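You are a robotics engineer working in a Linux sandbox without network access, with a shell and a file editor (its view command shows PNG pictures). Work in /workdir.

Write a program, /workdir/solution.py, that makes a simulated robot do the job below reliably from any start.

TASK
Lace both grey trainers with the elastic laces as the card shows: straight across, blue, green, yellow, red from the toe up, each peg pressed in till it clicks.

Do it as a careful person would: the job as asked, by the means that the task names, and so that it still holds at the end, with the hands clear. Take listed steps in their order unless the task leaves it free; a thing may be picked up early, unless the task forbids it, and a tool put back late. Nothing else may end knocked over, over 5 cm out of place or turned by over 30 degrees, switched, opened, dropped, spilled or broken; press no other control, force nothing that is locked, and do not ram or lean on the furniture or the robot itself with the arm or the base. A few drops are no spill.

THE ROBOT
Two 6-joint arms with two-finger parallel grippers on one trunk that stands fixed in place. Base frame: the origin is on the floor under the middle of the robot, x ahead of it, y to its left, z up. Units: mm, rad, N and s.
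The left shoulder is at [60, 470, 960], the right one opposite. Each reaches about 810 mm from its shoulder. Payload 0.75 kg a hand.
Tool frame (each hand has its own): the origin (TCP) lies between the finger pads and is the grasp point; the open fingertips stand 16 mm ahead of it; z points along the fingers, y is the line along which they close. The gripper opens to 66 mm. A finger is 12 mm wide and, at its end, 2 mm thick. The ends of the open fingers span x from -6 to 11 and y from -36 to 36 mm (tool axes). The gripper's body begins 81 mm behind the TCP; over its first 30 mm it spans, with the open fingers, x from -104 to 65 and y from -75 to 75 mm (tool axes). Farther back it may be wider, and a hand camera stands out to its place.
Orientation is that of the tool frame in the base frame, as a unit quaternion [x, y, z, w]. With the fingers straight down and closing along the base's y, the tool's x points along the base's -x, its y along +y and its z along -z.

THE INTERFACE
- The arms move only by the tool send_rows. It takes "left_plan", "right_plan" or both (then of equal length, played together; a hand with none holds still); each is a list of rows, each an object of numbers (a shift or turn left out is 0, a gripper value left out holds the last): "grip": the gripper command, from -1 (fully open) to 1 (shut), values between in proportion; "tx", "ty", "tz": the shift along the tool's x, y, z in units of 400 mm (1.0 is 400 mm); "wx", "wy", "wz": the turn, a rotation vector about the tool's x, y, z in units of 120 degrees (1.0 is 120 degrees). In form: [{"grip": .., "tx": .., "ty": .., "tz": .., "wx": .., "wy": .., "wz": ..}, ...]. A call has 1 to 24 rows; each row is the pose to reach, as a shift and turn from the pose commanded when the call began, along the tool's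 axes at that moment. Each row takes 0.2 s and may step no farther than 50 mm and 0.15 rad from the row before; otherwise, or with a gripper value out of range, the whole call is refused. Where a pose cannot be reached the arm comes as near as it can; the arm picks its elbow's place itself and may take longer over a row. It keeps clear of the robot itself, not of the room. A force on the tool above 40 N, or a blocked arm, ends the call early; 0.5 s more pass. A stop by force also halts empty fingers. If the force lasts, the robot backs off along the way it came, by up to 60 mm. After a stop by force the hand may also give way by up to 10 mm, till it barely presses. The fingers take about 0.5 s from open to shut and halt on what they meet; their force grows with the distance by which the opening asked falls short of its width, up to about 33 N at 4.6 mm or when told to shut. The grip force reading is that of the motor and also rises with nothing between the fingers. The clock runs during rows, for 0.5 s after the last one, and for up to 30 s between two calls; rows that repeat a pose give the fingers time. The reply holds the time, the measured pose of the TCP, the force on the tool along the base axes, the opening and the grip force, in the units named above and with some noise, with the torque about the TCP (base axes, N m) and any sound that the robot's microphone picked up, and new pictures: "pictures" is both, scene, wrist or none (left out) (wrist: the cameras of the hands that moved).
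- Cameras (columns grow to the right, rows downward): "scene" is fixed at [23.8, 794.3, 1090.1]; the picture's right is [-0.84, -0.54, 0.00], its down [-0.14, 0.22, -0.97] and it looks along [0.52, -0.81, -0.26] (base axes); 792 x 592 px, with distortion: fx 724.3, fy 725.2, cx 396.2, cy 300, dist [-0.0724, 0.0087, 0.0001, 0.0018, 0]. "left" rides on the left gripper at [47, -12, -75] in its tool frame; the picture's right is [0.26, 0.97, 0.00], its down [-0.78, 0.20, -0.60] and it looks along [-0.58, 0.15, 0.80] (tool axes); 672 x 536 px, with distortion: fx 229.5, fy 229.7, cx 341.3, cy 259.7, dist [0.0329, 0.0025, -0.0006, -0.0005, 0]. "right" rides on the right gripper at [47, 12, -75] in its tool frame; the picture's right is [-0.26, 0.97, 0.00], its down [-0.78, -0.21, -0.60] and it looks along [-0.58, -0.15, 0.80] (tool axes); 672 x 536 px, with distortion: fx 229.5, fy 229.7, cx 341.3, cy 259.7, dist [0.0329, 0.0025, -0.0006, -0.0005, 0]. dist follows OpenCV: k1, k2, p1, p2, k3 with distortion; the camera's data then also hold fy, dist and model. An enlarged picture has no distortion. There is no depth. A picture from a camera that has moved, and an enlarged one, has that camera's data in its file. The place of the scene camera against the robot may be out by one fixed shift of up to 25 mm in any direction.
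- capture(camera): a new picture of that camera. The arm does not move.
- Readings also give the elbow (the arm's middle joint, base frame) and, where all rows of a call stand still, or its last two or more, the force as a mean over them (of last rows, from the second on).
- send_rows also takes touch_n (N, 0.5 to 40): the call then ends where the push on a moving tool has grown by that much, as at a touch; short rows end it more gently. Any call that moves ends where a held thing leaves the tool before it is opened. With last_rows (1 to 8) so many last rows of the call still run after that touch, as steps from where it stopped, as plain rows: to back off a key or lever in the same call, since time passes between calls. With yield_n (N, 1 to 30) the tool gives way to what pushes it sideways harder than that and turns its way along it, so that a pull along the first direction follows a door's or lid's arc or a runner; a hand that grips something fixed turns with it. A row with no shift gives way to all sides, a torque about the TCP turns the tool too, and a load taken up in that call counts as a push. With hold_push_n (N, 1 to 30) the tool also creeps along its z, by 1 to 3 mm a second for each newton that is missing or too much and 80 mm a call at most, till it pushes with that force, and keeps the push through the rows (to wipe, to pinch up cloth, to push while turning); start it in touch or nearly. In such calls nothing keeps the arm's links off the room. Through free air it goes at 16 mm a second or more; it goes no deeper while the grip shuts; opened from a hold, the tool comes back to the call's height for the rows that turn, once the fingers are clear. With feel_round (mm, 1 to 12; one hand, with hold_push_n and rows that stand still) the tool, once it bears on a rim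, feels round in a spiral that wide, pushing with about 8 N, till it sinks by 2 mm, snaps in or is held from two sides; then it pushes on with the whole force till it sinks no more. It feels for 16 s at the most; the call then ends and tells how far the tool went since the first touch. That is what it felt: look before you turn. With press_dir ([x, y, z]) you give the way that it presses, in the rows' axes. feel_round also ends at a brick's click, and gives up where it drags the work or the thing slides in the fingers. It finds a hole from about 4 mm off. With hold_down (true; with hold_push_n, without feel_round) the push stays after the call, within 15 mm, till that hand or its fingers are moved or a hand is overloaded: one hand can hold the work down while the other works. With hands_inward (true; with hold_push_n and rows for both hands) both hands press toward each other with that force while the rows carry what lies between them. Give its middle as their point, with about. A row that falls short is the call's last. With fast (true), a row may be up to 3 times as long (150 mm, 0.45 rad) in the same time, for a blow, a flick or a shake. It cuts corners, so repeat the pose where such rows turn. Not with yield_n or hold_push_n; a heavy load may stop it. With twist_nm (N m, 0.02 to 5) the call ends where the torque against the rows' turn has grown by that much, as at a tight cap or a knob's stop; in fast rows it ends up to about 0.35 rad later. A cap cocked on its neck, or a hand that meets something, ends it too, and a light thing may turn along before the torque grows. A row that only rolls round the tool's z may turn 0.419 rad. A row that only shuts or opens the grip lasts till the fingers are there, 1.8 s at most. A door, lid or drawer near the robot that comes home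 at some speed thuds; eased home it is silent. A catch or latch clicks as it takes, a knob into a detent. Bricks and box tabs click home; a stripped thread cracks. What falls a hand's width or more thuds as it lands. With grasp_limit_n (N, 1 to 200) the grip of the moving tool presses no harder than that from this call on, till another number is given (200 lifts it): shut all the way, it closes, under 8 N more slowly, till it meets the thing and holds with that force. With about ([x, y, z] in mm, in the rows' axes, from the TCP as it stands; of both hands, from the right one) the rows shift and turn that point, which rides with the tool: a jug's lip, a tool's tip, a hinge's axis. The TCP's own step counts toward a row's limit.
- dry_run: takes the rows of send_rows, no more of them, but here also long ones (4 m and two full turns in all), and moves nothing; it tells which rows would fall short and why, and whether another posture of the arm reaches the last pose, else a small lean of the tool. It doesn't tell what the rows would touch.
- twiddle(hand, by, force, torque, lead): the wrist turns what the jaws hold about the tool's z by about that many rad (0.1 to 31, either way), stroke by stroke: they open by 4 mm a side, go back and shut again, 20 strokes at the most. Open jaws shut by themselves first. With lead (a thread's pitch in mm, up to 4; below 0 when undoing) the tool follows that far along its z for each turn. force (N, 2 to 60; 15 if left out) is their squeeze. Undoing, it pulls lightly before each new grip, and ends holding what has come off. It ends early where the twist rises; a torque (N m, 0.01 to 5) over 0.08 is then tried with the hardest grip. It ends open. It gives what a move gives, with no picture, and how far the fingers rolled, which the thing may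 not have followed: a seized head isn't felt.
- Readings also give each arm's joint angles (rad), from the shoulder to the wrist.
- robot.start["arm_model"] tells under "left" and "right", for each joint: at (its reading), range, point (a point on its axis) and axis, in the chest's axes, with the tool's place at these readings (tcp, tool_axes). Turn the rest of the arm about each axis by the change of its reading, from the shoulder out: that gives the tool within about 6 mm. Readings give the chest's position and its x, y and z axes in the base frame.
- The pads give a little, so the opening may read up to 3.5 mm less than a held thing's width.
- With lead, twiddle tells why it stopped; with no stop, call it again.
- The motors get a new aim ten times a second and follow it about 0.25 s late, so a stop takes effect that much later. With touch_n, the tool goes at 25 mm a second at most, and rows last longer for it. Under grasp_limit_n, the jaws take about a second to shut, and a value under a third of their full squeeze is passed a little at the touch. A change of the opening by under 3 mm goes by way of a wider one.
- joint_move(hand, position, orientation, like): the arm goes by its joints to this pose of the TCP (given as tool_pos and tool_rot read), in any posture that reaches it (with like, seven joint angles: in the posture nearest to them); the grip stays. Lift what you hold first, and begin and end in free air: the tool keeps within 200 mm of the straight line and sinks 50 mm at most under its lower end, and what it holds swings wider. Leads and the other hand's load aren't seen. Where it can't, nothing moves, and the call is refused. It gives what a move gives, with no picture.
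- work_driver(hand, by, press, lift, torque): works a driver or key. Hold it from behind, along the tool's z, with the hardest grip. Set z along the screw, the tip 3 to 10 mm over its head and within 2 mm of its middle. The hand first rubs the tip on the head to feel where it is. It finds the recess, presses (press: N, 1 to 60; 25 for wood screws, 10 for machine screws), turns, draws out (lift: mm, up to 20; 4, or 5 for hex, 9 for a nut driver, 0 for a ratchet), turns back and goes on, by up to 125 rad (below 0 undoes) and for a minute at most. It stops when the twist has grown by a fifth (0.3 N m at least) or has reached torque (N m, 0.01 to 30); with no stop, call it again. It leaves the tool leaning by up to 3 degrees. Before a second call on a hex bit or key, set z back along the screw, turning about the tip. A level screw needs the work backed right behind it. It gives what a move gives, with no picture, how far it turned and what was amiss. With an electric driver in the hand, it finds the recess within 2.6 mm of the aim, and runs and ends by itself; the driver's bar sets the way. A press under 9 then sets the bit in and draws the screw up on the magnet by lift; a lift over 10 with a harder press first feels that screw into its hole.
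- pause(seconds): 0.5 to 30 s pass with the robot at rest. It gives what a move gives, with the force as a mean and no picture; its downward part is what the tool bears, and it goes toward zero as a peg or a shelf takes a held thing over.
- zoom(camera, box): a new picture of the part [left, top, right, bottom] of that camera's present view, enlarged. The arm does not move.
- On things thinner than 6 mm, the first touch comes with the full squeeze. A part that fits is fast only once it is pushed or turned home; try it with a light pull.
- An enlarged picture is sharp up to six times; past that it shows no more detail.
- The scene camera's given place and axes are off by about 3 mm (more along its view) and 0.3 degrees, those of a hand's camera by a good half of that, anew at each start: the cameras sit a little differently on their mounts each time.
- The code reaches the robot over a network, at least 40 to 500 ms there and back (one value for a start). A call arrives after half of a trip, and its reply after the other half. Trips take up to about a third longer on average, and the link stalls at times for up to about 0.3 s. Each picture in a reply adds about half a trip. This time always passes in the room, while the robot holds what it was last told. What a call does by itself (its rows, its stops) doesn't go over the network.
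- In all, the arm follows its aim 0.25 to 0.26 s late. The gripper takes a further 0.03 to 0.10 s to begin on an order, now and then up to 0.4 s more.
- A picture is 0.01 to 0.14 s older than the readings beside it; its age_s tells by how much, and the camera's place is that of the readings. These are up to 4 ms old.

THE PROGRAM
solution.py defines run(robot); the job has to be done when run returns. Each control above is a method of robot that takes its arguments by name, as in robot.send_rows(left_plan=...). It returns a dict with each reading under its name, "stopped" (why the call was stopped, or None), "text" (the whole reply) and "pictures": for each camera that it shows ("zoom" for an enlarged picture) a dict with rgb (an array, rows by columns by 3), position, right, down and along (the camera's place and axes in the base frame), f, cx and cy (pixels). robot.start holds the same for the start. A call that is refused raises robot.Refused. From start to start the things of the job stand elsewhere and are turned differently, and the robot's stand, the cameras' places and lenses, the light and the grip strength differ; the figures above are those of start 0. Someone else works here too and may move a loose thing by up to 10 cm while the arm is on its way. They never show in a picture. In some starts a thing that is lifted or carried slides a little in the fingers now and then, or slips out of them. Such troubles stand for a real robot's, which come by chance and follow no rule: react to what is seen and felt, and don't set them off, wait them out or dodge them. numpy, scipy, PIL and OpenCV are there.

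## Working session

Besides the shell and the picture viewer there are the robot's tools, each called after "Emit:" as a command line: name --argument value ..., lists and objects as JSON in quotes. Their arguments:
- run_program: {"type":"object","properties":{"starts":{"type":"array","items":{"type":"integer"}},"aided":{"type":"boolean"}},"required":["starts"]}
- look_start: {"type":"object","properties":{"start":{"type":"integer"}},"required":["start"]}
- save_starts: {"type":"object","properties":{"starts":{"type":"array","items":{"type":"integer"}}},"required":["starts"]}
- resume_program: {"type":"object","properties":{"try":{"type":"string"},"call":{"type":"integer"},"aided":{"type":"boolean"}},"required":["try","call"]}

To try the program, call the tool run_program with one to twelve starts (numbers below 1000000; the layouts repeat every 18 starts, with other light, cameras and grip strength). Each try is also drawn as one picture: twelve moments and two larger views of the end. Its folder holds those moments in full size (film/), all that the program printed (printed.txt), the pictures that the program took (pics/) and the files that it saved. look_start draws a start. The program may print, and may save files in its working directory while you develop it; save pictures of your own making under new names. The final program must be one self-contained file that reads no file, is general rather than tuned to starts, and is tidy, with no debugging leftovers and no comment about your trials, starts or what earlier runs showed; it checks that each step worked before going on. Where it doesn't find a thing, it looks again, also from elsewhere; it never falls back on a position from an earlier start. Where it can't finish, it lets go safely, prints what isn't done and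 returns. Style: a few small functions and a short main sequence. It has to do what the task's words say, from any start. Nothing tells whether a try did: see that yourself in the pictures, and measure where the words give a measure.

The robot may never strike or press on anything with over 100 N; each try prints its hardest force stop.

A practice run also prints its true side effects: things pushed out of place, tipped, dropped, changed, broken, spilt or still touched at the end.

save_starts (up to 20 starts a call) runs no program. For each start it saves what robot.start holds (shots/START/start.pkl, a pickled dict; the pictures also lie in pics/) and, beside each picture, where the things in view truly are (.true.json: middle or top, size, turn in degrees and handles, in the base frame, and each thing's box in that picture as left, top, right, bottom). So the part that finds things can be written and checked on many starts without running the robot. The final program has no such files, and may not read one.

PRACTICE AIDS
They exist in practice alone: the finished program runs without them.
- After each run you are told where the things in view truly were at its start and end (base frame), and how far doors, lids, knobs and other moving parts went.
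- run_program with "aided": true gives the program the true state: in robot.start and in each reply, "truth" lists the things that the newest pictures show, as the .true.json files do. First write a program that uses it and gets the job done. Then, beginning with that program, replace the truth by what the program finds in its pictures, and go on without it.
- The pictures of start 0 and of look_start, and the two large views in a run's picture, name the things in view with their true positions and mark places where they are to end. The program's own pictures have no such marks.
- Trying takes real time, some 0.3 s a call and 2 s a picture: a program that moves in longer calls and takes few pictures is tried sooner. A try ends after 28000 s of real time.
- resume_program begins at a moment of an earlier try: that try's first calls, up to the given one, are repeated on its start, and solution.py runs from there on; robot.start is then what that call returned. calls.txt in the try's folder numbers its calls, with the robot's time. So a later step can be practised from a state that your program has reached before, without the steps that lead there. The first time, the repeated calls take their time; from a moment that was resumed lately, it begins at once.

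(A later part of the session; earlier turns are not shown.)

Emit:
run_program --starts '[1,2,3,4,5,6,7,8,9,10,11,12]'

```text
start 1: the program ran to its end; ended at 127 s after 90 calls; force stops 0; side effects: none; picture: runs/016_start1/film.png
truly, at the start (base frame, mm): blue elastic lace middle [423.0, 339.0, 746.0]; blue lace peg middle [418.0, 311.0, 746.0], turned 72.0 degrees; blue lace peg middle [435.0, 364.0, 746.0], turned -108.0 degrees; blue elastic lace middle [416.0, -227.0, 757.0]; blue lace peg middle [419.0, -255.0, 758.0], turned 88.0 degrees; blue lace peg middle [423.0, -200.0, 758.0], turned -94.0 degrees; green elastic lace middle [489.0, 338.0, 746.0]; green lace peg middle [459.0, 333.0, 750.0], turned 6.0 degrees; green lace peg middle [519.0, 344.0, 750.0], turned -167.0 degrees; green elastic lace middle [606.0, -168.0, 746.0]; green lace peg middle [620.0, -196.0, 746.0], turned 126.0 degrees; green lace peg middle [587.0, -143.0, 746.0], turned -63.0 degrees; yellow elastic lace middle [380.0, 320.0, 748.0]; yellow lace peg middle [360.0, 295.0, 746.0], turned 60.0 degrees; yellow lace peg middle [394.0, 349.0, 746.0], turned -125.0 degrees; yellow elastic lace middle [456.0, -234.0, 760.0]
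truly, at the end (base frame, mm): blue elastic lace middle [423.0, 339.0, 746.0]; blue lace peg middle [418.0, 311.0, 746.0], turned 72.0 degrees; blue lace peg middle [435.0, 364.0, 746.0], turned -108.0 degrees; blue elastic lace middle [416.0, -227.0, 757.0]; blue lace peg middle [419.0, -255.0, 758.0], turned 88.0 degrees; blue lace peg middle [423.0, -200.0, 758.0], turned -94.0 degrees; green elastic lace middle [489.0, 338.0, 746.0]; green lace peg middle [459.0, 333.0, 750.0], turned 6.0 degrees; green lace peg middle [519.0, 344.0, 750.0], turned -167.0 degrees; green elastic lace middle [606.0, -168.0, 746.0]; green lace peg middle [620.0, -196.0, 746.0], turned 126.0 degrees; green lace peg middle [587.0, -143.0, 746.0], turned -63.0 degrees; yellow elastic lace middle [380.0, 320.0, 748.0]; yellow lace peg middle [360.0, 295.0, 746.0], turned 60.0 degrees; yellow lace peg middle [394.0, 349.0, 746.0], turned -125.0 degrees; yellow elastic lace middle [456.0, -234.0, 760.0]
no pattern 0.75 -0.6 3.141592653589793 0
calibrated left 8 0.07936657555406244 [ 4.39  0.9  21.86 15.65 -6.18] [ 1.61 -0.49 -1.95] [-2.77 -4.07  0.06] [464.8   86.7  815.21] [-0.04  0.02 -0.58]
no pattern 0.55 -0.8 0 0
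no pattern 0.75 -0.6 3.141592653589793 0
calibrated right 7 0.10352722738573111 [  2.36  -3.16  -7.19  10.73 -22.86] [-2.72  1.49 -0.35] [-2.81  0.92 -0.48] [422.62 -99.12 818.63] [-0.26 -0.56  1.98]
cpu 2.514705811

start 2: the program ran to its end; ended at 119 s after 90 calls; force stops 0; side effects: none; picture: runs/016_start2/film.png
truly, at the start (base frame, mm): blue elastic lace middle [427.0, 341.0, 746.0]; blue lace peg middle [444.0, 318.0, 746.0], turned 136.0 degrees; blue lace peg middle [404.0, 358.0, 746.0], turned -47.0 degrees; blue elastic lace middle [543.0, -176.0, 745.0]; blue lace peg middle [534.0, -202.0, 746.0], turned 75.0 degrees; blue lace peg middle [542.0, -148.0, 746.0], turned -94.0 degrees; green elastic lace middle [488.0, 426.0, 744.0]; green lace peg middle [459.0, 417.0, 746.0], turned 25.0 degrees; green lace peg middle [515.0, 441.0, 746.0], turned -160.0 degrees; green elastic lace middle [592.0, -217.0, 744.0]; green lace peg middle [604.0, -245.0, 746.0], turned 113.0 degrees; green lace peg middle [595.0, -187.0, 746.0], turned -94.0 degrees; yellow elastic lace middle [327.0, 225.0, 743.0]; yellow lace peg middle [343.0, 198.0, 746.0], turned 121.0 degrees; yellow lace peg middle [323.0, 256.0, 746.0], turned -83.0 degrees; yellow elastic lace middle [480.0, -158.0, 746.0]
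truly, at the end (base frame, mm): blue elastic lace middle [427.0, 341.0, 746.0]; blue lace peg middle [444.0, 318.0, 746.0], turned 136.0 degrees; blue lace peg middle [404.0, 358.0, 746.0], turned -47.0 degrees; blue elastic lace middle [543.0, -176.0, 745.0]; blue lace peg middle [534.0, -202.0, 746.0], turned 75.0 degrees; blue lace peg middle [542.0, -148.0, 746.0], turned -94.0 degrees; green elastic lace middle [488.0, 426.0, 744.0]; green lace peg middle [459.0, 417.0, 746.0], turned 25.0 degrees; green lace peg middle [515.0, 441.0, 746.0], turned -160.0 degrees; green elastic lace middle [592.0, -217.0, 744.0]; green lace peg middle [604.0, -245.0, 746.0], turned 113.0 degrees; green lace peg middle [595.0, -187.0, 746.0], turned -94.0 degrees; yellow elastic lace middle [327.0, 225.0, 743.0]; yellow lace peg middle [343.0, 198.0, 746.0], turned 121.0 degrees; yellow lace peg middle [323.0, 256.0, 746.0], turned -83.0 degrees; yellow elastic lace middle [480.0, -158.0, 746.0]
no pattern 0.75 -0.6 3.141592653589793 0
calibrated left 8 0.08733228128394706 [ -0.12  -2.9    8.59  33.54 -28.87] [0.72 0.75 0.43] [-1.87  0.61 -0.02] [463.77  88.84 818.78] [-0.08 -0.17 -0.51]
no pattern 0.55 -0.8 0 0
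calibrated right 8 0.10881690904341441 [  3.79  -0.45 -59.6    8.65 -33.09] [-1.02 -0.17  3.26] [ 7.59 -1.87 -0.19] [475.07 -95.83 819.24] [ 0.12 -0.19 -0.55]
cpu 2.637002146

start 3: the program ran to its end; ended at 126 s after 88 calls; force stops 0; side effects: none; picture: runs/016_start3/film.png
truly, at the start (base frame, mm): blue elastic lace middle [569.0, 336.0, 744.0]; blue lace peg middle [594.0, 323.0, 746.0], turned 149.0 degrees; blue lace peg middle [553.0, 358.0, 746.0], turned -49.0 degrees; blue elastic lace middle [233.0, -134.0, 745.0]; blue lace peg middle [233.0, -106.0, 746.0], turned -84.0 degrees; blue lace peg middle [244.0, -160.0, 746.0], turned 108.0 degrees; green elastic lace middle [437.0, 338.0, 759.0]; green lace peg middle [461.0, 357.0, 758.0], turned -146.0 degrees; green lace peg middle [408.0, 328.0, 758.0], turned 21.0 degrees; green elastic lace middle [474.0, -283.0, 744.0]; green lace peg middle [472.0, -252.0, 746.0], turned -99.0 degrees; green lace peg middle [471.0, -313.0, 746.0], turned 95.0 degrees; yellow elastic lace middle [272.0, 305.0, 744.0]; yellow lace peg middle [246.0, 325.0, 746.0], turned -35.0 degrees; yellow lace peg middle [302.0, 296.0, 746.0], turned 160.0 degrees; yellow elastic lace middle [399.0, -183.0, 759.0]
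truly, at the end (base frame, mm): blue elastic lace middle [569.0, 336.0, 744.0]; blue lace peg middle [594.0, 323.0, 746.0], turned 149.0 degrees; blue lace peg middle [553.0, 358.0, 746.0], turned -49.0 degrees; blue elastic lace middle [233.0, -134.0, 745.0]; blue lace peg middle [233.0, -106.0, 746.0], turned -84.0 degrees; blue lace peg middle [244.0, -160.0, 746.0], turned 108.0 degrees; green elastic lace middle [437.0, 338.0, 759.0]; green lace peg middle [461.0, 357.0, 758.0], turned -146.0 degrees; green lace peg middle [408.0, 328.0, 758.0], turned 21.0 degrees; green elastic lace middle [474.0, -283.0, 744.0]; green lace peg middle [472.0, -252.0, 746.0], turned -99.0 degrees; green lace peg middle [471.0, -313.0, 746.0], turned 95.0 degrees; yellow lace peg middle [246.0, 325.0, 746.0], turned -35.0 degrees; yellow elastic lace middle [399.0, -183.0, 759.0]; yellow lace peg middle [369.0, -172.0, 758.0], turned -32.0 degrees; yellow lace peg middle [428.0, -199.0, 758.0], turned 162.0 degrees
calibrated left 9 0.10150309253638636 [ -2.74   5.53   5.32 -11.12  55.15] [0.19 0.82 1.79] [ 2.26 -3.54 -0.41] [421.59 138.8  817.53] [-0.33 -0.29 -0.23]
STOP ['time_s: 59.1'] [ 0.67 -0.35  2.7   0.02  0.67 -0.33]
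to [ 1.29 -0.36  2.79 -0.82  0.69  1.79]
no pattern 0.75 -0.6 3.141592653589793 0
calibrated right 8 0.1044544169392047 [  2.5   -7.62   7.2  -59.41  35.37] [0.79 0.92 1.89] [-0.36  0.28  0.06] [435.05 -33.96 821.52] [ 0.18 -0.63  0.03]
cpu 2.608134987

start 4: the program ran to its end; ended at 139 s after 90 calls; force stops 0; side effects: none; picture: runs/016_start4/film.png
truly, at the start (base frame, mm): blue elastic lace middle [302.0, 224.0, 747.0]; blue lace peg middle [303.0, 252.0, 746.0], turned -97.0 degrees; blue lace peg middle [292.0, 198.0, 746.0], turned 76.0 degrees; blue elastic lace middle [395.0, -265.0, 756.0]; blue lace peg middle [416.0, -246.0, 758.0], turned -132.0 degrees; blue lace peg middle [382.0, -287.0, 746.0], turned 49.0 degrees; green elastic lace middle [480.0, 434.0, 745.0]; green lace peg middle [507.0, 448.0, 746.0], turned -160.0 degrees; green lace peg middle [450.0, 430.0, 746.0], turned 14.0 degrees; green elastic lace middle [356.0, -165.0, 745.0]; green lace peg middle [346.0, -194.0, 746.0], turned 77.0 degrees; green lace peg middle [358.0, -135.0, 746.0], turned -100.0 degrees; yellow elastic lace middle [352.0, 314.0, 746.0]; yellow lace peg middle [372.0, 339.0, 746.0], turned -124.0 degrees; yellow lace peg middle [339.0, 284.0, 746.0], turned 61.0 degrees; yellow elastic lace middle [485.0, -236.0, 755.0]
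truly, at the end (base frame, mm): blue lace peg middle [303.0, 252.0, 746.0], turned -97.0 degrees; blue elastic lace middle [395.0, -265.0, 756.0]; blue lace peg middle [416.0, -246.0, 758.0], turned -132.0 degrees; blue lace peg middle [382.0, -287.0, 746.0], turned 49.0 degrees; green elastic lace middle [480.0, 434.0, 745.0]; green lace peg middle [507.0, 448.0, 746.0], turned -160.0 degrees; green lace peg middle [450.0, 430.0, 746.0], turned 14.0 degrees; green lace peg middle [346.0, -194.0, 746.0], turned 77.0 degrees; green lace peg middle [358.0, -135.0, 746.0], turned -100.0 degrees; yellow elastic lace middle [352.0, 314.0, 746.0]; yellow lace peg middle [372.0, 339.0, 746.0], turned -124.0 degrees; yellow lace peg middle [339.0, 284.0, 746.0], turned 61.0 degrees; yellow elastic lace middle [485.0, -236.0, 755.0]; yellow lace peg middle [459.0, -219.0, 758.0], turned -35.0 degrees; yellow lace peg middle [503.0, -262.0, 758.0], turned 126.0 degrees; red elastic lace middle [464.0, 323.0, 745.0]
no pattern 0.55 -0.8 0 0
no pattern 0.75 -0.6 3.141592653589793 0
calibrated left 7 0.06466247541404585 [ 0.2   3.5  -5.8   4.16 -7.26] [ 0.59 -0.19  2.37] [-0.31 -0.68  0.05] [435.76 111.27 817.18] [-0.22 -0.12 -2.66]
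no pattern 0.55 -0.8 0 0
no pattern 0.75 -0.6 3.141592653589793 0
calibrated right 7 0.06984589081993697 [  0.37   9.12   4.19 -37.51 -24.99] [-0.37 -0.79  0.96] [ 1.89  1.22 -0.01] [437.05 -86.19 817.47] [0.09 0.18 0.38]
cpu 2.446576551

start 5: the program ran to its end; ended at 122 s after 90 calls; force stops 0; side effects: none; picture: runs/016_start5/film.png
truly, at the start (base frame, mm): blue elastic lace middle [375.0, 465.0, 748.0]; blue lace peg middle [380.0, 493.0, 746.0], turned -109.0 degrees; blue lace peg middle [363.0, 439.0, 746.0], turned 75.0 degrees; blue elastic lace middle [281.0, -186.0, 744.0]; blue lace peg middle [256.0, -173.0, 746.0], turned -18.0 degrees; blue lace peg middle [308.0, -194.0, 746.0], turned 152.0 degrees; green elastic lace middle [432.0, 370.0, 756.0]; green lace peg middle [410.0, 390.0, 758.0], turned -40.0 degrees; green lace peg middle [441.0, 342.0, 758.0], turned 107.0 degrees; green elastic lace middle [443.0, -60.0, 744.0]; green lace peg middle [471.0, -71.0, 746.0], turned 161.0 degrees; green lace peg middle [413.0, -60.0, 746.0], turned -1.0 degrees; yellow elastic lace middle [287.0, 381.0, 744.0]; yellow lace peg middle [255.0, 387.0, 746.0], turned -4.0 degrees; yellow lace peg middle [319.0, 382.0, 746.0], turned 173.0 degrees; yellow elastic lace middle [357.0, -102.0, 756.0]
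truly, at the end (base frame, mm): blue elastic lace middle [375.0, 465.0, 748.0]; blue lace peg middle [380.0, 493.0, 746.0], turned -109.0 degrees; blue lace peg middle [363.0, 439.0, 746.0], turned 75.0 degrees; blue elastic lace middle [281.0, -186.0, 744.0]; blue lace peg middle [256.0, -173.0, 746.0], turned -18.0 degrees; blue lace peg middle [308.0, -194.0, 746.0], turned 152.0 degrees; green elastic lace middle [432.0, 370.0, 756.0]; green lace peg middle [410.0, 390.0, 758.0], turned -40.0 degrees; green lace peg middle [441.0, 342.0, 758.0], turned 107.0 degrees; green elastic lace middle [443.0, -60.0, 744.0]; green lace peg middle [471.0, -71.0, 746.0], turned 161.0 degrees; yellow elastic lace middle [287.0, 381.0, 744.0]; yellow lace peg middle [255.0, 387.0, 746.0], turned -4.0 degrees; yellow lace peg middle [319.0, 382.0, 746.0], turned 173.0 degrees; yellow lace peg middle [348.0, -132.0, 758.0], turned 75.0 degrees; red elastic lace middle [580.0, 435.0, 746.0]
calibrated left 9 0.11304329086305895 [ -0.08  12.83 -36.46   0.98  22.85] [-2.07  0.25 -1.4 ] [ 2.33 -2.52 -0.09] [419.95 196.15 815.89] [-0.38  0.14  0.57]
STOP ['time_s: 66.0'] [ 0.53 -0.46  2.78 -0.04  0.72  0.03]
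to [ 1.16 -0.46  2.85 -0.72  0.77  1.88]
no pattern 0.75 -0.6 3.141592653589793 0
calibrated right 8 0.07444890430628585 [ 0.58  3.25 14.28 23.75 66.06] [ 0.53 -0.08 -1.38] [-1.72  2.66  0.33] [412.3   16.17 818.13] [0.08 0.1  0.56]
no green
cpu 2.738477911

start 6: the program ran to its end; ended at 109 s after 86 calls; force stops 0; side effects: none; picture: runs/016_start6/film.png
truly, at the start (base frame, mm): blue elastic lace middle [450.0, 370.0, 745.0]; blue lace peg middle [437.0, 395.0, 746.0], turned -78.0 degrees; blue lace peg middle [460.0, 343.0, 746.0], turned 124.0 degrees; blue elastic lace middle [533.0, -342.0, 745.0]; blue lace peg middle [538.0, -370.0, 746.0], turned 112.0 degrees; blue lace peg middle [524.0, -316.0, 746.0], turned -82.0 degrees; green elastic lace middle [640.0, 261.0, 744.0]; green lace peg middle [669.0, 251.0, 746.0], turned 159.0 degrees; green lace peg middle [618.0, 281.0, 746.0], turned -41.0 degrees; green elastic lace middle [402.0, -205.0, 746.0]; green lace peg middle [408.0, -174.0, 746.0], turned -108.0 degrees; green lace peg middle [388.0, -233.0, 746.0], turned 74.0 degrees; yellow elastic lace middle [392.0, 272.0, 746.0]; yellow lace peg middle [423.0, 282.0, 746.0], turned -169.0 degrees; yellow lace peg middle [360.0, 270.0, 746.0], turned 11.0 degrees; yellow elastic lace middle [492.0, -225.0, 762.0]
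truly, at the end (base frame, mm): blue elastic lace middle [450.0, 370.0, 745.0]; blue lace peg middle [437.0, 395.0, 746.0], turned -78.0 degrees; blue lace peg middle [460.0, 343.0, 746.0], turned 124.0 degrees; blue elastic lace middle [533.0, -342.0, 745.0]; blue lace peg middle [538.0, -370.0, 746.0], turned 112.0 degrees; blue lace peg middle [524.0, -316.0, 746.0], turned -82.0 degrees; green elastic lace middle [640.0, 261.0, 744.0]; green lace peg middle [669.0, 251.0, 746.0], turned 159.0 degrees; green lace peg middle [618.0, 281.0, 746.0], turned -41.0 degrees; green elastic lace middle [402.0, -205.0, 746.0]; green lace peg middle [408.0, -174.0, 746.0], turned -108.0 degrees; green lace peg middle [388.0, -233.0, 746.0], turned 74.0 degrees; yellow elastic lace middle [392.0, 272.0, 746.0]; yellow lace peg middle [423.0, 282.0, 746.0], turned -169.0 degrees; yellow lace peg middle [360.0, 270.0, 746.0], turned 11.0 degrees; yellow elastic lace middle [492.0, -225.0, 762.0]
calibrated left 9 0.1378105242399896 [  1.48   3.37  -9.34 -16.61 -15.64] [-2.28  0.03  3.03] [1.45 3.05 0.17] [524.27  91.84 816.32] [-0.06  0.02 -0.1 ]
no red
no pattern 0.35 0 0 0
no pattern 0.55 -0.8 0 0
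no pattern 0.75 -0.6 3.141592653589793 0
calibrated right 6 0.07671887268183619 [ 3.5   2.58 32.27 35.87 14.32] [ 1.   -0.78 -2.73] [ 1.81 -0.22  0.27] [510.23 -73.26 816.49] [-0.24 -0.17  0.47]
cpu 2.5937429329999997

start 7: the program ran to its end; ended at 150 s after 106 calls; force stops 0; side effects: none; picture: runs/016_start7/film.png
truly, at the start (base frame, mm): blue elastic lace middle [285.0, 361.0, 744.0]; blue lace peg middle [257.0, 357.0, 746.0], turned 17.0 degrees; blue lace peg middle [310.0, 372.0, 746.0], turned -164.0 degrees; blue elastic lace middle [418.0, -197.0, 745.0]; blue lace peg middle [415.0, -225.0, 746.0], turned 78.0 degrees; blue lace peg middle [431.0, -172.0, 746.0], turned -112.0 degrees; green elastic lace middle [415.0, 412.0, 756.0]; green lace peg middle [410.0, 441.0, 758.0], turned -78.0 degrees; green lace peg middle [431.0, 386.0, 758.0], turned 117.0 degrees; green elastic lace middle [296.0, -58.0, 746.0]; green lace peg middle [276.0, -82.0, 746.0], turned 45.0 degrees; green lace peg middle [322.0, -43.0, 746.0], turned -146.0 degrees; yellow elastic lace middle [274.0, 440.0, 745.0]; yellow lace peg middle [244.0, 427.0, 746.0], turned 12.0 degrees; yellow lace peg middle [305.0, 449.0, 746.0], turned -152.0 degrees; yellow elastic lace middle [395.0, -72.0, 759.0]
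truly, at the end (base frame, mm): blue elastic lace middle [285.0, 361.0, 744.0]; blue lace peg middle [257.0, 357.0, 746.0], turned 17.0 degrees; blue lace peg middle [310.0, 372.0, 746.0], turned -164.0 degrees; blue elastic lace middle [418.0, -197.0, 745.0]; blue lace peg middle [415.0, -225.0, 746.0], turned 78.0 degrees; blue lace peg middle [431.0, -172.0, 746.0], turned -112.0 degrees; green elastic lace middle [415.0, 412.0, 756.0]; green lace peg middle [410.0, 441.0, 758.0], turned -78.0 degrees; green lace peg middle [431.0, 386.0, 758.0], turned 117.0 degrees; green elastic lace middle [296.0, -58.0, 746.0]; green lace peg middle [276.0, -82.0, 746.0], turned 45.0 degrees; yellow elastic lace middle [274.0, 440.0, 745.0]; yellow lace peg middle [244.0, 427.0, 746.0], turned 12.0 degrees; yellow lace peg middle [305.0, 449.0, 746.0], turned -152.0 degrees; yellow elastic lace middle [395.0, -72.0, 759.0]; yellow lace peg middle [364.0, -65.0, 758.0], turned -14.0 degrees
calibrated left 9 0.07717899848344266 [ -2.83  -1.59  44.21 -14.8  -10.79] [-0.15  0.79  0.17] [-1.09 -1.83 -0.08] [439.07 218.41 818.79] [ 0.03 -0.32 -2.03]
STOP ['time_s: 85.7'] [-0.11 -0.52  2.8   0.31  0.74 -1.14]
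to [ 1.06 -0.52  2.9  -0.76  0.84  1.96]
no pattern 0.35 0 0 0
no pattern 0.55 -0.8 0 0
no pattern 0.75 -0.6 3.141592653589793 0
calibrated right 6 0.0855339930126116 [ 4.47  4.18 35.05  9.66 -5.99] [-1.65 -1.3   2.16] [-1.27  3.59  0.12] [410.13  69.27 815.87] [0.05 0.24 0.69]
cpu 2.942228372

start 8: the program ran to its end; ended at 116 s after 90 calls; force stops 0; side effects: none; picture: runs/016_start8/film.png
truly, at the start (base frame, mm): blue elastic lace middle [301.0, 318.0, 746.0]; blue lace peg middle [325.0, 332.0, 746.0], turned -145.0 degrees; blue lace peg middle [282.0, 298.0, 746.0], turned 39.0 degrees; blue elastic lace middle [362.0, -215.0, 743.0]; blue lace peg middle [387.0, -228.0, 746.0], turned 145.0 degrees; blue lace peg middle [340.0, -198.0, 746.0], turned -27.0 degrees; green elastic lace middle [637.0, 339.0, 744.0]; green lace peg middle [642.0, 369.0, 746.0], turned -94.0 degrees; green lace peg middle [641.0, 309.0, 746.0], turned 94.0 degrees; green elastic lace middle [363.0, -189.0, 746.0]; green lace peg middle [353.0, -218.0, 746.0], turned 66.0 degrees; green lace peg middle [383.0, -166.0, 746.0], turned -124.0 degrees; yellow elastic lace middle [332.0, 323.0, 746.0]; yellow lace peg middle [314.0, 296.0, 746.0], turned 61.0 degrees; yellow lace peg middle [339.0, 354.0, 746.0], turned -105.0 degrees; yellow elastic lace middle [449.0, -234.0, 759.0]
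truly, at the end (base frame, mm): blue elastic lace middle [301.0, 318.0, 746.0]; blue lace peg middle [325.0, 332.0, 746.0], turned -145.0 degrees; blue lace peg middle [282.0, 298.0, 746.0], turned 39.0 degrees; blue elastic lace middle [362.0, -215.0, 743.0]; blue lace peg middle [387.0, -228.0, 746.0], turned 145.0 degrees; blue lace peg middle [340.0, -198.0, 746.0], turned -27.0 degrees; green elastic lace middle [637.0, 339.0, 744.0]; green lace peg middle [642.0, 369.0, 746.0], turned -94.0 degrees; green lace peg middle [641.0, 309.0, 746.0], turned 94.0 degrees; green elastic lace middle [363.0, -189.0, 746.0]; green lace peg middle [353.0, -218.0, 746.0], turned 66.0 degrees; green lace peg middle [383.0, -166.0, 746.0], turned -124.0 degrees; yellow elastic lace middle [332.0, 323.0, 746.0]; yellow lace peg middle [314.0, 296.0, 746.0], turned 61.0 degrees; yellow lace peg middle [339.0, 354.0, 746.0], turned -105.0 degrees; yellow elastic lace middle [449.0, -234.0, 759.0]
calibrated left 9 0.0793637210914195 [ -1.81   6.97  21.18 -22.18 -37.76] [1.46 0.51 0.41] [-1.92 -0.49  0.03] [489.77  81.51 816.15] [ 0.02 -0.18 -2.24]
no pattern 0.55 -0.8 0 0
calibrated right 8 0.1582416313664618 [ -5.74   2.58  41.8  -11.27  12.4 ] [-2.09 -1.78 -0.19] [1.14 2.13 0.27] [485.43 -95.34 820.08] [ 0.02 -0.42  0.33]
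cpu 2.648038982

start 9: the program ran to its end; ended at 121 s after 91 calls; force stops 0; side effects: none; picture: runs/016_start9/film.png
truly, at the start (base frame, mm): blue elastic lace middle [326.0, 342.0, 746.0]; blue lace peg middle [348.0, 360.0, 750.0], turned -144.0 degrees; blue lace peg middle [306.0, 323.0, 750.0], turned 46.0 degrees; blue elastic lace middle [309.0, -228.0, 745.0]; blue lace peg middle [323.0, -252.0, 746.0], turned 115.0 degrees; blue lace peg middle [306.0, -200.0, 746.0], turned -78.0 degrees; green elastic lace middle [487.0, 291.0, 743.0]; green lace peg middle [504.0, 316.0, 746.0], turned -133.0 degrees; green lace peg middle [465.0, 269.0, 746.0], turned 53.0 degrees; green elastic lace middle [238.0, -230.0, 743.0]; green lace peg middle [208.0, -223.0, 746.0], turned -23.0 degrees; green lace peg middle [267.0, -240.0, 746.0], turned 171.0 degrees; yellow elastic lace middle [592.0, 270.0, 746.0]; yellow lace peg middle [576.0, 298.0, 746.0], turned -60.0 degrees; yellow lace peg middle [596.0, 238.0, 746.0], turned 99.0 degrees; yellow elastic lace middle [378.0, -240.0, 760.0]
truly, at the end (base frame, mm): blue elastic lace middle [326.0, 342.0, 746.0]; blue lace peg middle [348.0, 360.0, 750.0], turned -144.0 degrees; blue lace peg middle [306.0, 323.0, 750.0], turned 46.0 degrees; green elastic lace middle [487.0, 291.0, 743.0]; green lace peg middle [504.0, 316.0, 746.0], turned -133.0 degrees; green lace peg middle [465.0, 269.0, 746.0], turned 53.0 degrees; green elastic lace middle [238.0, -230.0, 743.0]; green lace peg middle [208.0, -223.0, 746.0], turned -23.0 degrees; green lace peg middle [267.0, -240.0, 746.0], turned 171.0 degrees; yellow elastic lace middle [592.0, 270.0, 746.0]; yellow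 lace peg middle [576.0, 298.0, 746.0], turned -60.0 degrees; yellow lace peg middle [596.0, 238.0, 746.0], turned 99.0 degrees; yellow elastic lace middle [378.0, -240.0, 760.0]; yellow lace peg middle [351.0, -222.0, 758.0], turned -44.0 degrees; yellow lace peg middle [403.0, -260.0, 758.0], turned 152.0 degrees; red elastic lace middle [353.0, 326.0, 746.0]
no pattern 0.75 -0.6 3.141592653589793 0
calibrated left 8 0.11368213368820705 [-2.45 -3.95 -2.9  17.25 26.99] [ 1.99 -2.14 -2.3 ] [-3.03 -0.76  0.1 ] [419.35  89.63 819.7 ] [-0.13 -0.49 -0.14]
no pattern 0.55 -0.8 0 0
no pattern 0.75 -0.6 3.141592653589793 0
calibrated right 7 0.07123791192511886 [  2.87 -13.3  -22.28  22.59   6.47] [-1.95  0.66 -0.71] [ 0.61  2.03 -0.16] [431.83 -99.26 821.99] [ 0.21 -0.31 -3.62]
STOP ['time_s: 107.2'] [ 0.93 -0.16  2.55  0.04  0.57 -0.29]
to [ 1.38 -0.18  2.65 -0.84  0.56  1.74]
cpu 2.4785576469999997

start 10: the program ran to its end; ended at 145 s after 90 calls; force stops 0; side effects: none; picture: runs/016_start10/film.png
truly, at the start (base frame, mm): blue elastic lace middle [629.0, 247.0, 744.0]; blue lace peg middle [606.0, 231.0, 746.0], turned 27.0 degrees; blue lace peg middle [656.0, 256.0, 746.0], turned -155.0 degrees; blue elastic lace middle [383.0, -330.0, 746.0]; blue lace peg middle [376.0, -358.0, 746.0], turned 84.0 degrees; blue lace peg middle [383.0, -302.0, 746.0], turned -99.0 degrees; green elastic lace middle [463.0, 315.0, 752.0]; green lace peg middle [434.0, 323.0, 746.0], turned -22.0 degrees; green lace peg middle [487.0, 298.0, 758.0], turned 149.0 degrees; green elastic lace middle [344.0, -206.0, 744.0]; green lace peg middle [344.0, -176.0, 746.0], turned -94.0 degrees; green lace peg middle [335.0, -236.0, 746.0], turned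 82.0 degrees; yellow elastic lace middle [321.0, 291.0, 744.0]; yellow lace peg middle [297.0, 270.0, 746.0], turned 44.0 degrees; yellow lace peg middle [337.0, 318.0, 746.0], turned -124.0 degrees; yellow elastic lace middle [428.0, -221.0, 758.0]
truly, at the end (base frame, mm): blue elastic lace middle [629.0, 247.0, 744.0]; blue lace peg middle [606.0, 231.0, 746.0], turned 27.0 degrees; blue lace peg middle [656.0, 256.0, 746.0], turned -155.0 degrees; blue elastic lace middle [383.0, -330.0, 746.0]; blue lace peg middle [376.0, -358.0, 746.0], turned 84.0 degrees; blue lace peg middle [383.0, -302.0, 746.0], turned -99.0 degrees; green elastic lace middle [463.0, 315.0, 752.0]; green lace peg middle [434.0, 323.0, 746.0], turned -22.0 degrees; green lace peg middle [487.0, 298.0, 758.0], turned 149.0 degrees; green elastic lace middle [344.0, -206.0, 744.0]; green lace peg middle [344.0, -176.0, 746.0], turned -94.0 degrees; green lace peg middle [335.0, -236.0, 746.0], turned 82.0 degrees; yellow elastic lace middle [428.0, -221.0, 758.0]; yellow lace peg middle [407.0, -245.0, 758.0], turned 41.0 degrees; yellow lace peg middle [455.0, -203.0, 758.0], turned -142.0 degrees; red elastic lace middle [673.0, 221.0, 744.0]
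no pattern 0.55 -0.8 0 0
calibrated left 8 0.08094639304005813 [  6.03   0.98  -8.79   8.83 -69.13] [ 3.31 -1.48 -2.15] [2.37 0.66 0.44] [454.79  91.59 814.81] [-0.02  0.07 -1.05]
no pattern 0.75 -0.6 3.141592653589793 0
calibrated right 8 0.14481964098564357 [ 6.65  4.42  5.63  7.25 11.99] [1.23 3.01 2.05] [ 5.62  1.89 -0.27] [489.9  -98.9  814.88] [ 0.4   0.43 -3.12]
cpu 2.601596743

start 11: the program ran to its end; ended at 155 s after 90 calls; force stops 0; side effects: none; picture: runs/016_start11/film.png
truly, at the start (base frame, mm): blue elastic lace middle [382.0, 402.0, 745.0]; blue lace peg middle [383.0, 374.0, 746.0], turned 85.0 degrees; blue lace peg middle [387.0, 430.0, 746.0], turned -92.0 degrees; blue elastic lace middle [375.0, -141.0, 760.0]; blue lace peg middle [392.0, -163.0, 758.0], turned 131.0 degrees; blue lace peg middle [350.0, -129.0, 758.0], turned -32.0 degrees; green elastic lace middle [447.0, 400.0, 744.0]; green lace peg middle [467.0, 377.0, 746.0], turned 136.0 degrees; green lace peg middle [420.0, 413.0, 746.0], turned -31.0 degrees; green elastic lace middle [308.0, -170.0, 745.0]; green lace peg middle [302.0, -140.0, 746.0], turned -84.0 degrees; green lace peg middle [306.0, -201.0, 746.0], turned 93.0 degrees; yellow elastic lace middle [582.0, 321.0, 744.0]; yellow lace peg middle [601.0, 295.0, 746.0], turned 127.0 degrees; yellow lace peg middle [554.0, 335.0, 746.0], turned -27.0 degrees; yellow elastic lace middle [396.0, -209.0, 756.0]
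truly, at the end (base frame, mm): blue elastic lace middle [382.0, 402.0, 745.0]; blue lace peg middle [383.0, 374.0, 746.0], turned 85.0 degrees; blue lace peg middle [387.0, 430.0, 746.0], turned -92.0 degrees; blue elastic lace middle [375.0, -141.0, 760.0]; blue lace peg middle [392.0, -163.0, 758.0], turned 131.0 degrees; blue lace peg middle [350.0, -129.0, 758.0], turned -32.0 degrees; green elastic lace middle [447.0, 400.0, 744.0]; green lace peg middle [467.0, 377.0, 746.0], turned 136.0 degrees; green lace peg middle [420.0, 413.0, 746.0], turned -31.0 degrees; green elastic lace middle [308.0, -170.0, 745.0]; green lace peg middle [302.0, -140.0, 746.0], turned -84.0 degrees; green lace peg middle [306.0, -201.0, 746.0], turned 93.0 degrees; yellow elastic lace middle [582.0, 321.0, 744.0]; yellow lace peg middle [601.0, 295.0, 746.0], turned 127.0 degrees; yellow lace peg middle [554.0, 335.0, 746.0], turned -27.0 degrees; yellow elastic lace middle [396.0, -209.0, 756.0]
no pattern 0.55 -0.8 0 0
calibrated left 8 0.15159447508900023 [ 1.2  -3.17  9.12 48.04 17.4 ] [-2.17  1.09  0.5 ] [-0.06  2.76 -0.2 ] [454.13 145.8  818.49] [-0.38 -0.23 -0.94]
no pattern 0.55 -0.8 0 0
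no pattern 0.75 -0.6 3.141592653589793 0
calibrated right 7 0.11050987215624601 [ -3.65  -4.92  38.1  -31.1   11.41] [ 0.83 -1.21  0.31] [-0.77  1.56  0.31] [423.73 -29.99 820.1 ] [-0.15 -0.69  0.99]
cpu 2.5204331570000003

start 12: the program ran to its end; ended at 107 s after 83 calls; force stops 0; side effects: none; picture: runs/016_start12/film.png
truly, at the start (base frame, mm): blue elastic lace middle [416.0, 437.0, 746.0]; blue lace peg middle [432.0, 414.0, 746.0], turned 132.0 degrees; blue lace peg middle [395.0, 455.0, 746.0], turned -50.0 degrees; blue elastic lace middle [424.0, -26.0, 746.0]; blue lace peg middle [450.0, -39.0, 746.0], turned 165.0 degrees; blue lace peg middle [397.0, -19.0, 746.0], turned -26.0 degrees; green elastic lace middle [469.0, 486.0, 744.0]; green lace peg middle [439.0, 482.0, 746.0], turned 13.0 degrees; green lace peg middle [496.0, 500.0, 746.0], turned -157.0 degrees; green elastic lace middle [351.0, -74.0, 746.0]; green lace peg middle [329.0, -95.0, 746.0], turned 34.0 degrees; green lace peg middle [378.0, -59.0, 746.0], turned -143.0 degrees; yellow elastic lace middle [333.0, 386.0, 752.0]; yellow lace peg middle [353.0, 409.0, 746.0], turned -128.0 degrees; yellow lace peg middle [322.0, 357.0, 746.0], turned 65.0 degrees; yellow elastic lace middle [447.0, -123.0, 759.0]
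truly, at the end (base frame, mm): blue elastic lace middle [416.0, 437.0, 746.0]; blue lace peg middle [432.0, 414.0, 746.0], turned 132.0 degrees; blue lace peg middle [395.0, 455.0, 746.0], turned -50.0 degrees; blue lace peg middle [450.0, -39.0, 746.0], turned 165.0 degrees; green elastic lace middle [469.0, 486.0, 744.0]; green lace peg middle [439.0, 482.0, 746.0], turned 13.0 degrees; green lace peg middle [496.0, 500.0, 746.0], turned -157.0 degrees; green elastic lace middle [351.0, -74.0, 746.0]; green lace peg middle [329.0, -95.0, 746.0], turned 34.0 degrees; green lace peg middle [378.0, -59.0, 746.0], turned -143.0 degrees; yellow elastic lace middle [333.0, 386.0, 752.0]; yellow lace peg middle [353.0, 409.0, 746.0], turned -128.0 degrees; yellow lace peg middle [322.0, 357.0, 746.0], turned 65.0 degrees; yellow elastic lace middle [447.0, -123.0, 759.0]; yellow lace peg middle [421.0, -141.0, 758.0], turned 37.0 degrees; yellow lace peg middle [478.0, -119.0, 758.0], turned -174.0 degrees
calibrated left 9 0.11106048008444581 [-2.69 -5.46 20.77 -7.81 -3.97] [-2.35  0.38  2.34] [3.34 2.24 0.05] [456.46 181.49 820.09] [-0.17 -0.43  1.39]
no pattern 0.55 -0.8 0 0
no pattern 0.75 -0.6 3.141592653589793 0
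no pattern 0.4 -0.9 3.141592653589793 0
calibrated right 6 0.43909979086222384 [-4.91 10.1  -5.42 12.25 30.21] [ 3.72 -0.43  1.27] [ -6.52 -14.75   0.37] [518.44  30.02 817.47] [-0.53  0.02 -2.41]
no blue
cpu 2.4603097779999996
```

```bash
cd /workdir; ls; wc -l src/*.py
```

```text
cam.py
dev.py
exp.py
exp_common.py
eye.py
kin.py
lib0.py
mk.sh
mont.py
pics
runs
shots
solution.py
src
src_old
start0
t1.py
t10.py
t11.py
t12.py
t13.py
t14.py
t2.py
t3.py
t4.py
t5.py
t6.py
t7.py
t8.py
t9.py
v
  253 src/a_core.py
  122 src/b_peg.py
  170 src/c_shoe.py
  545 total
```

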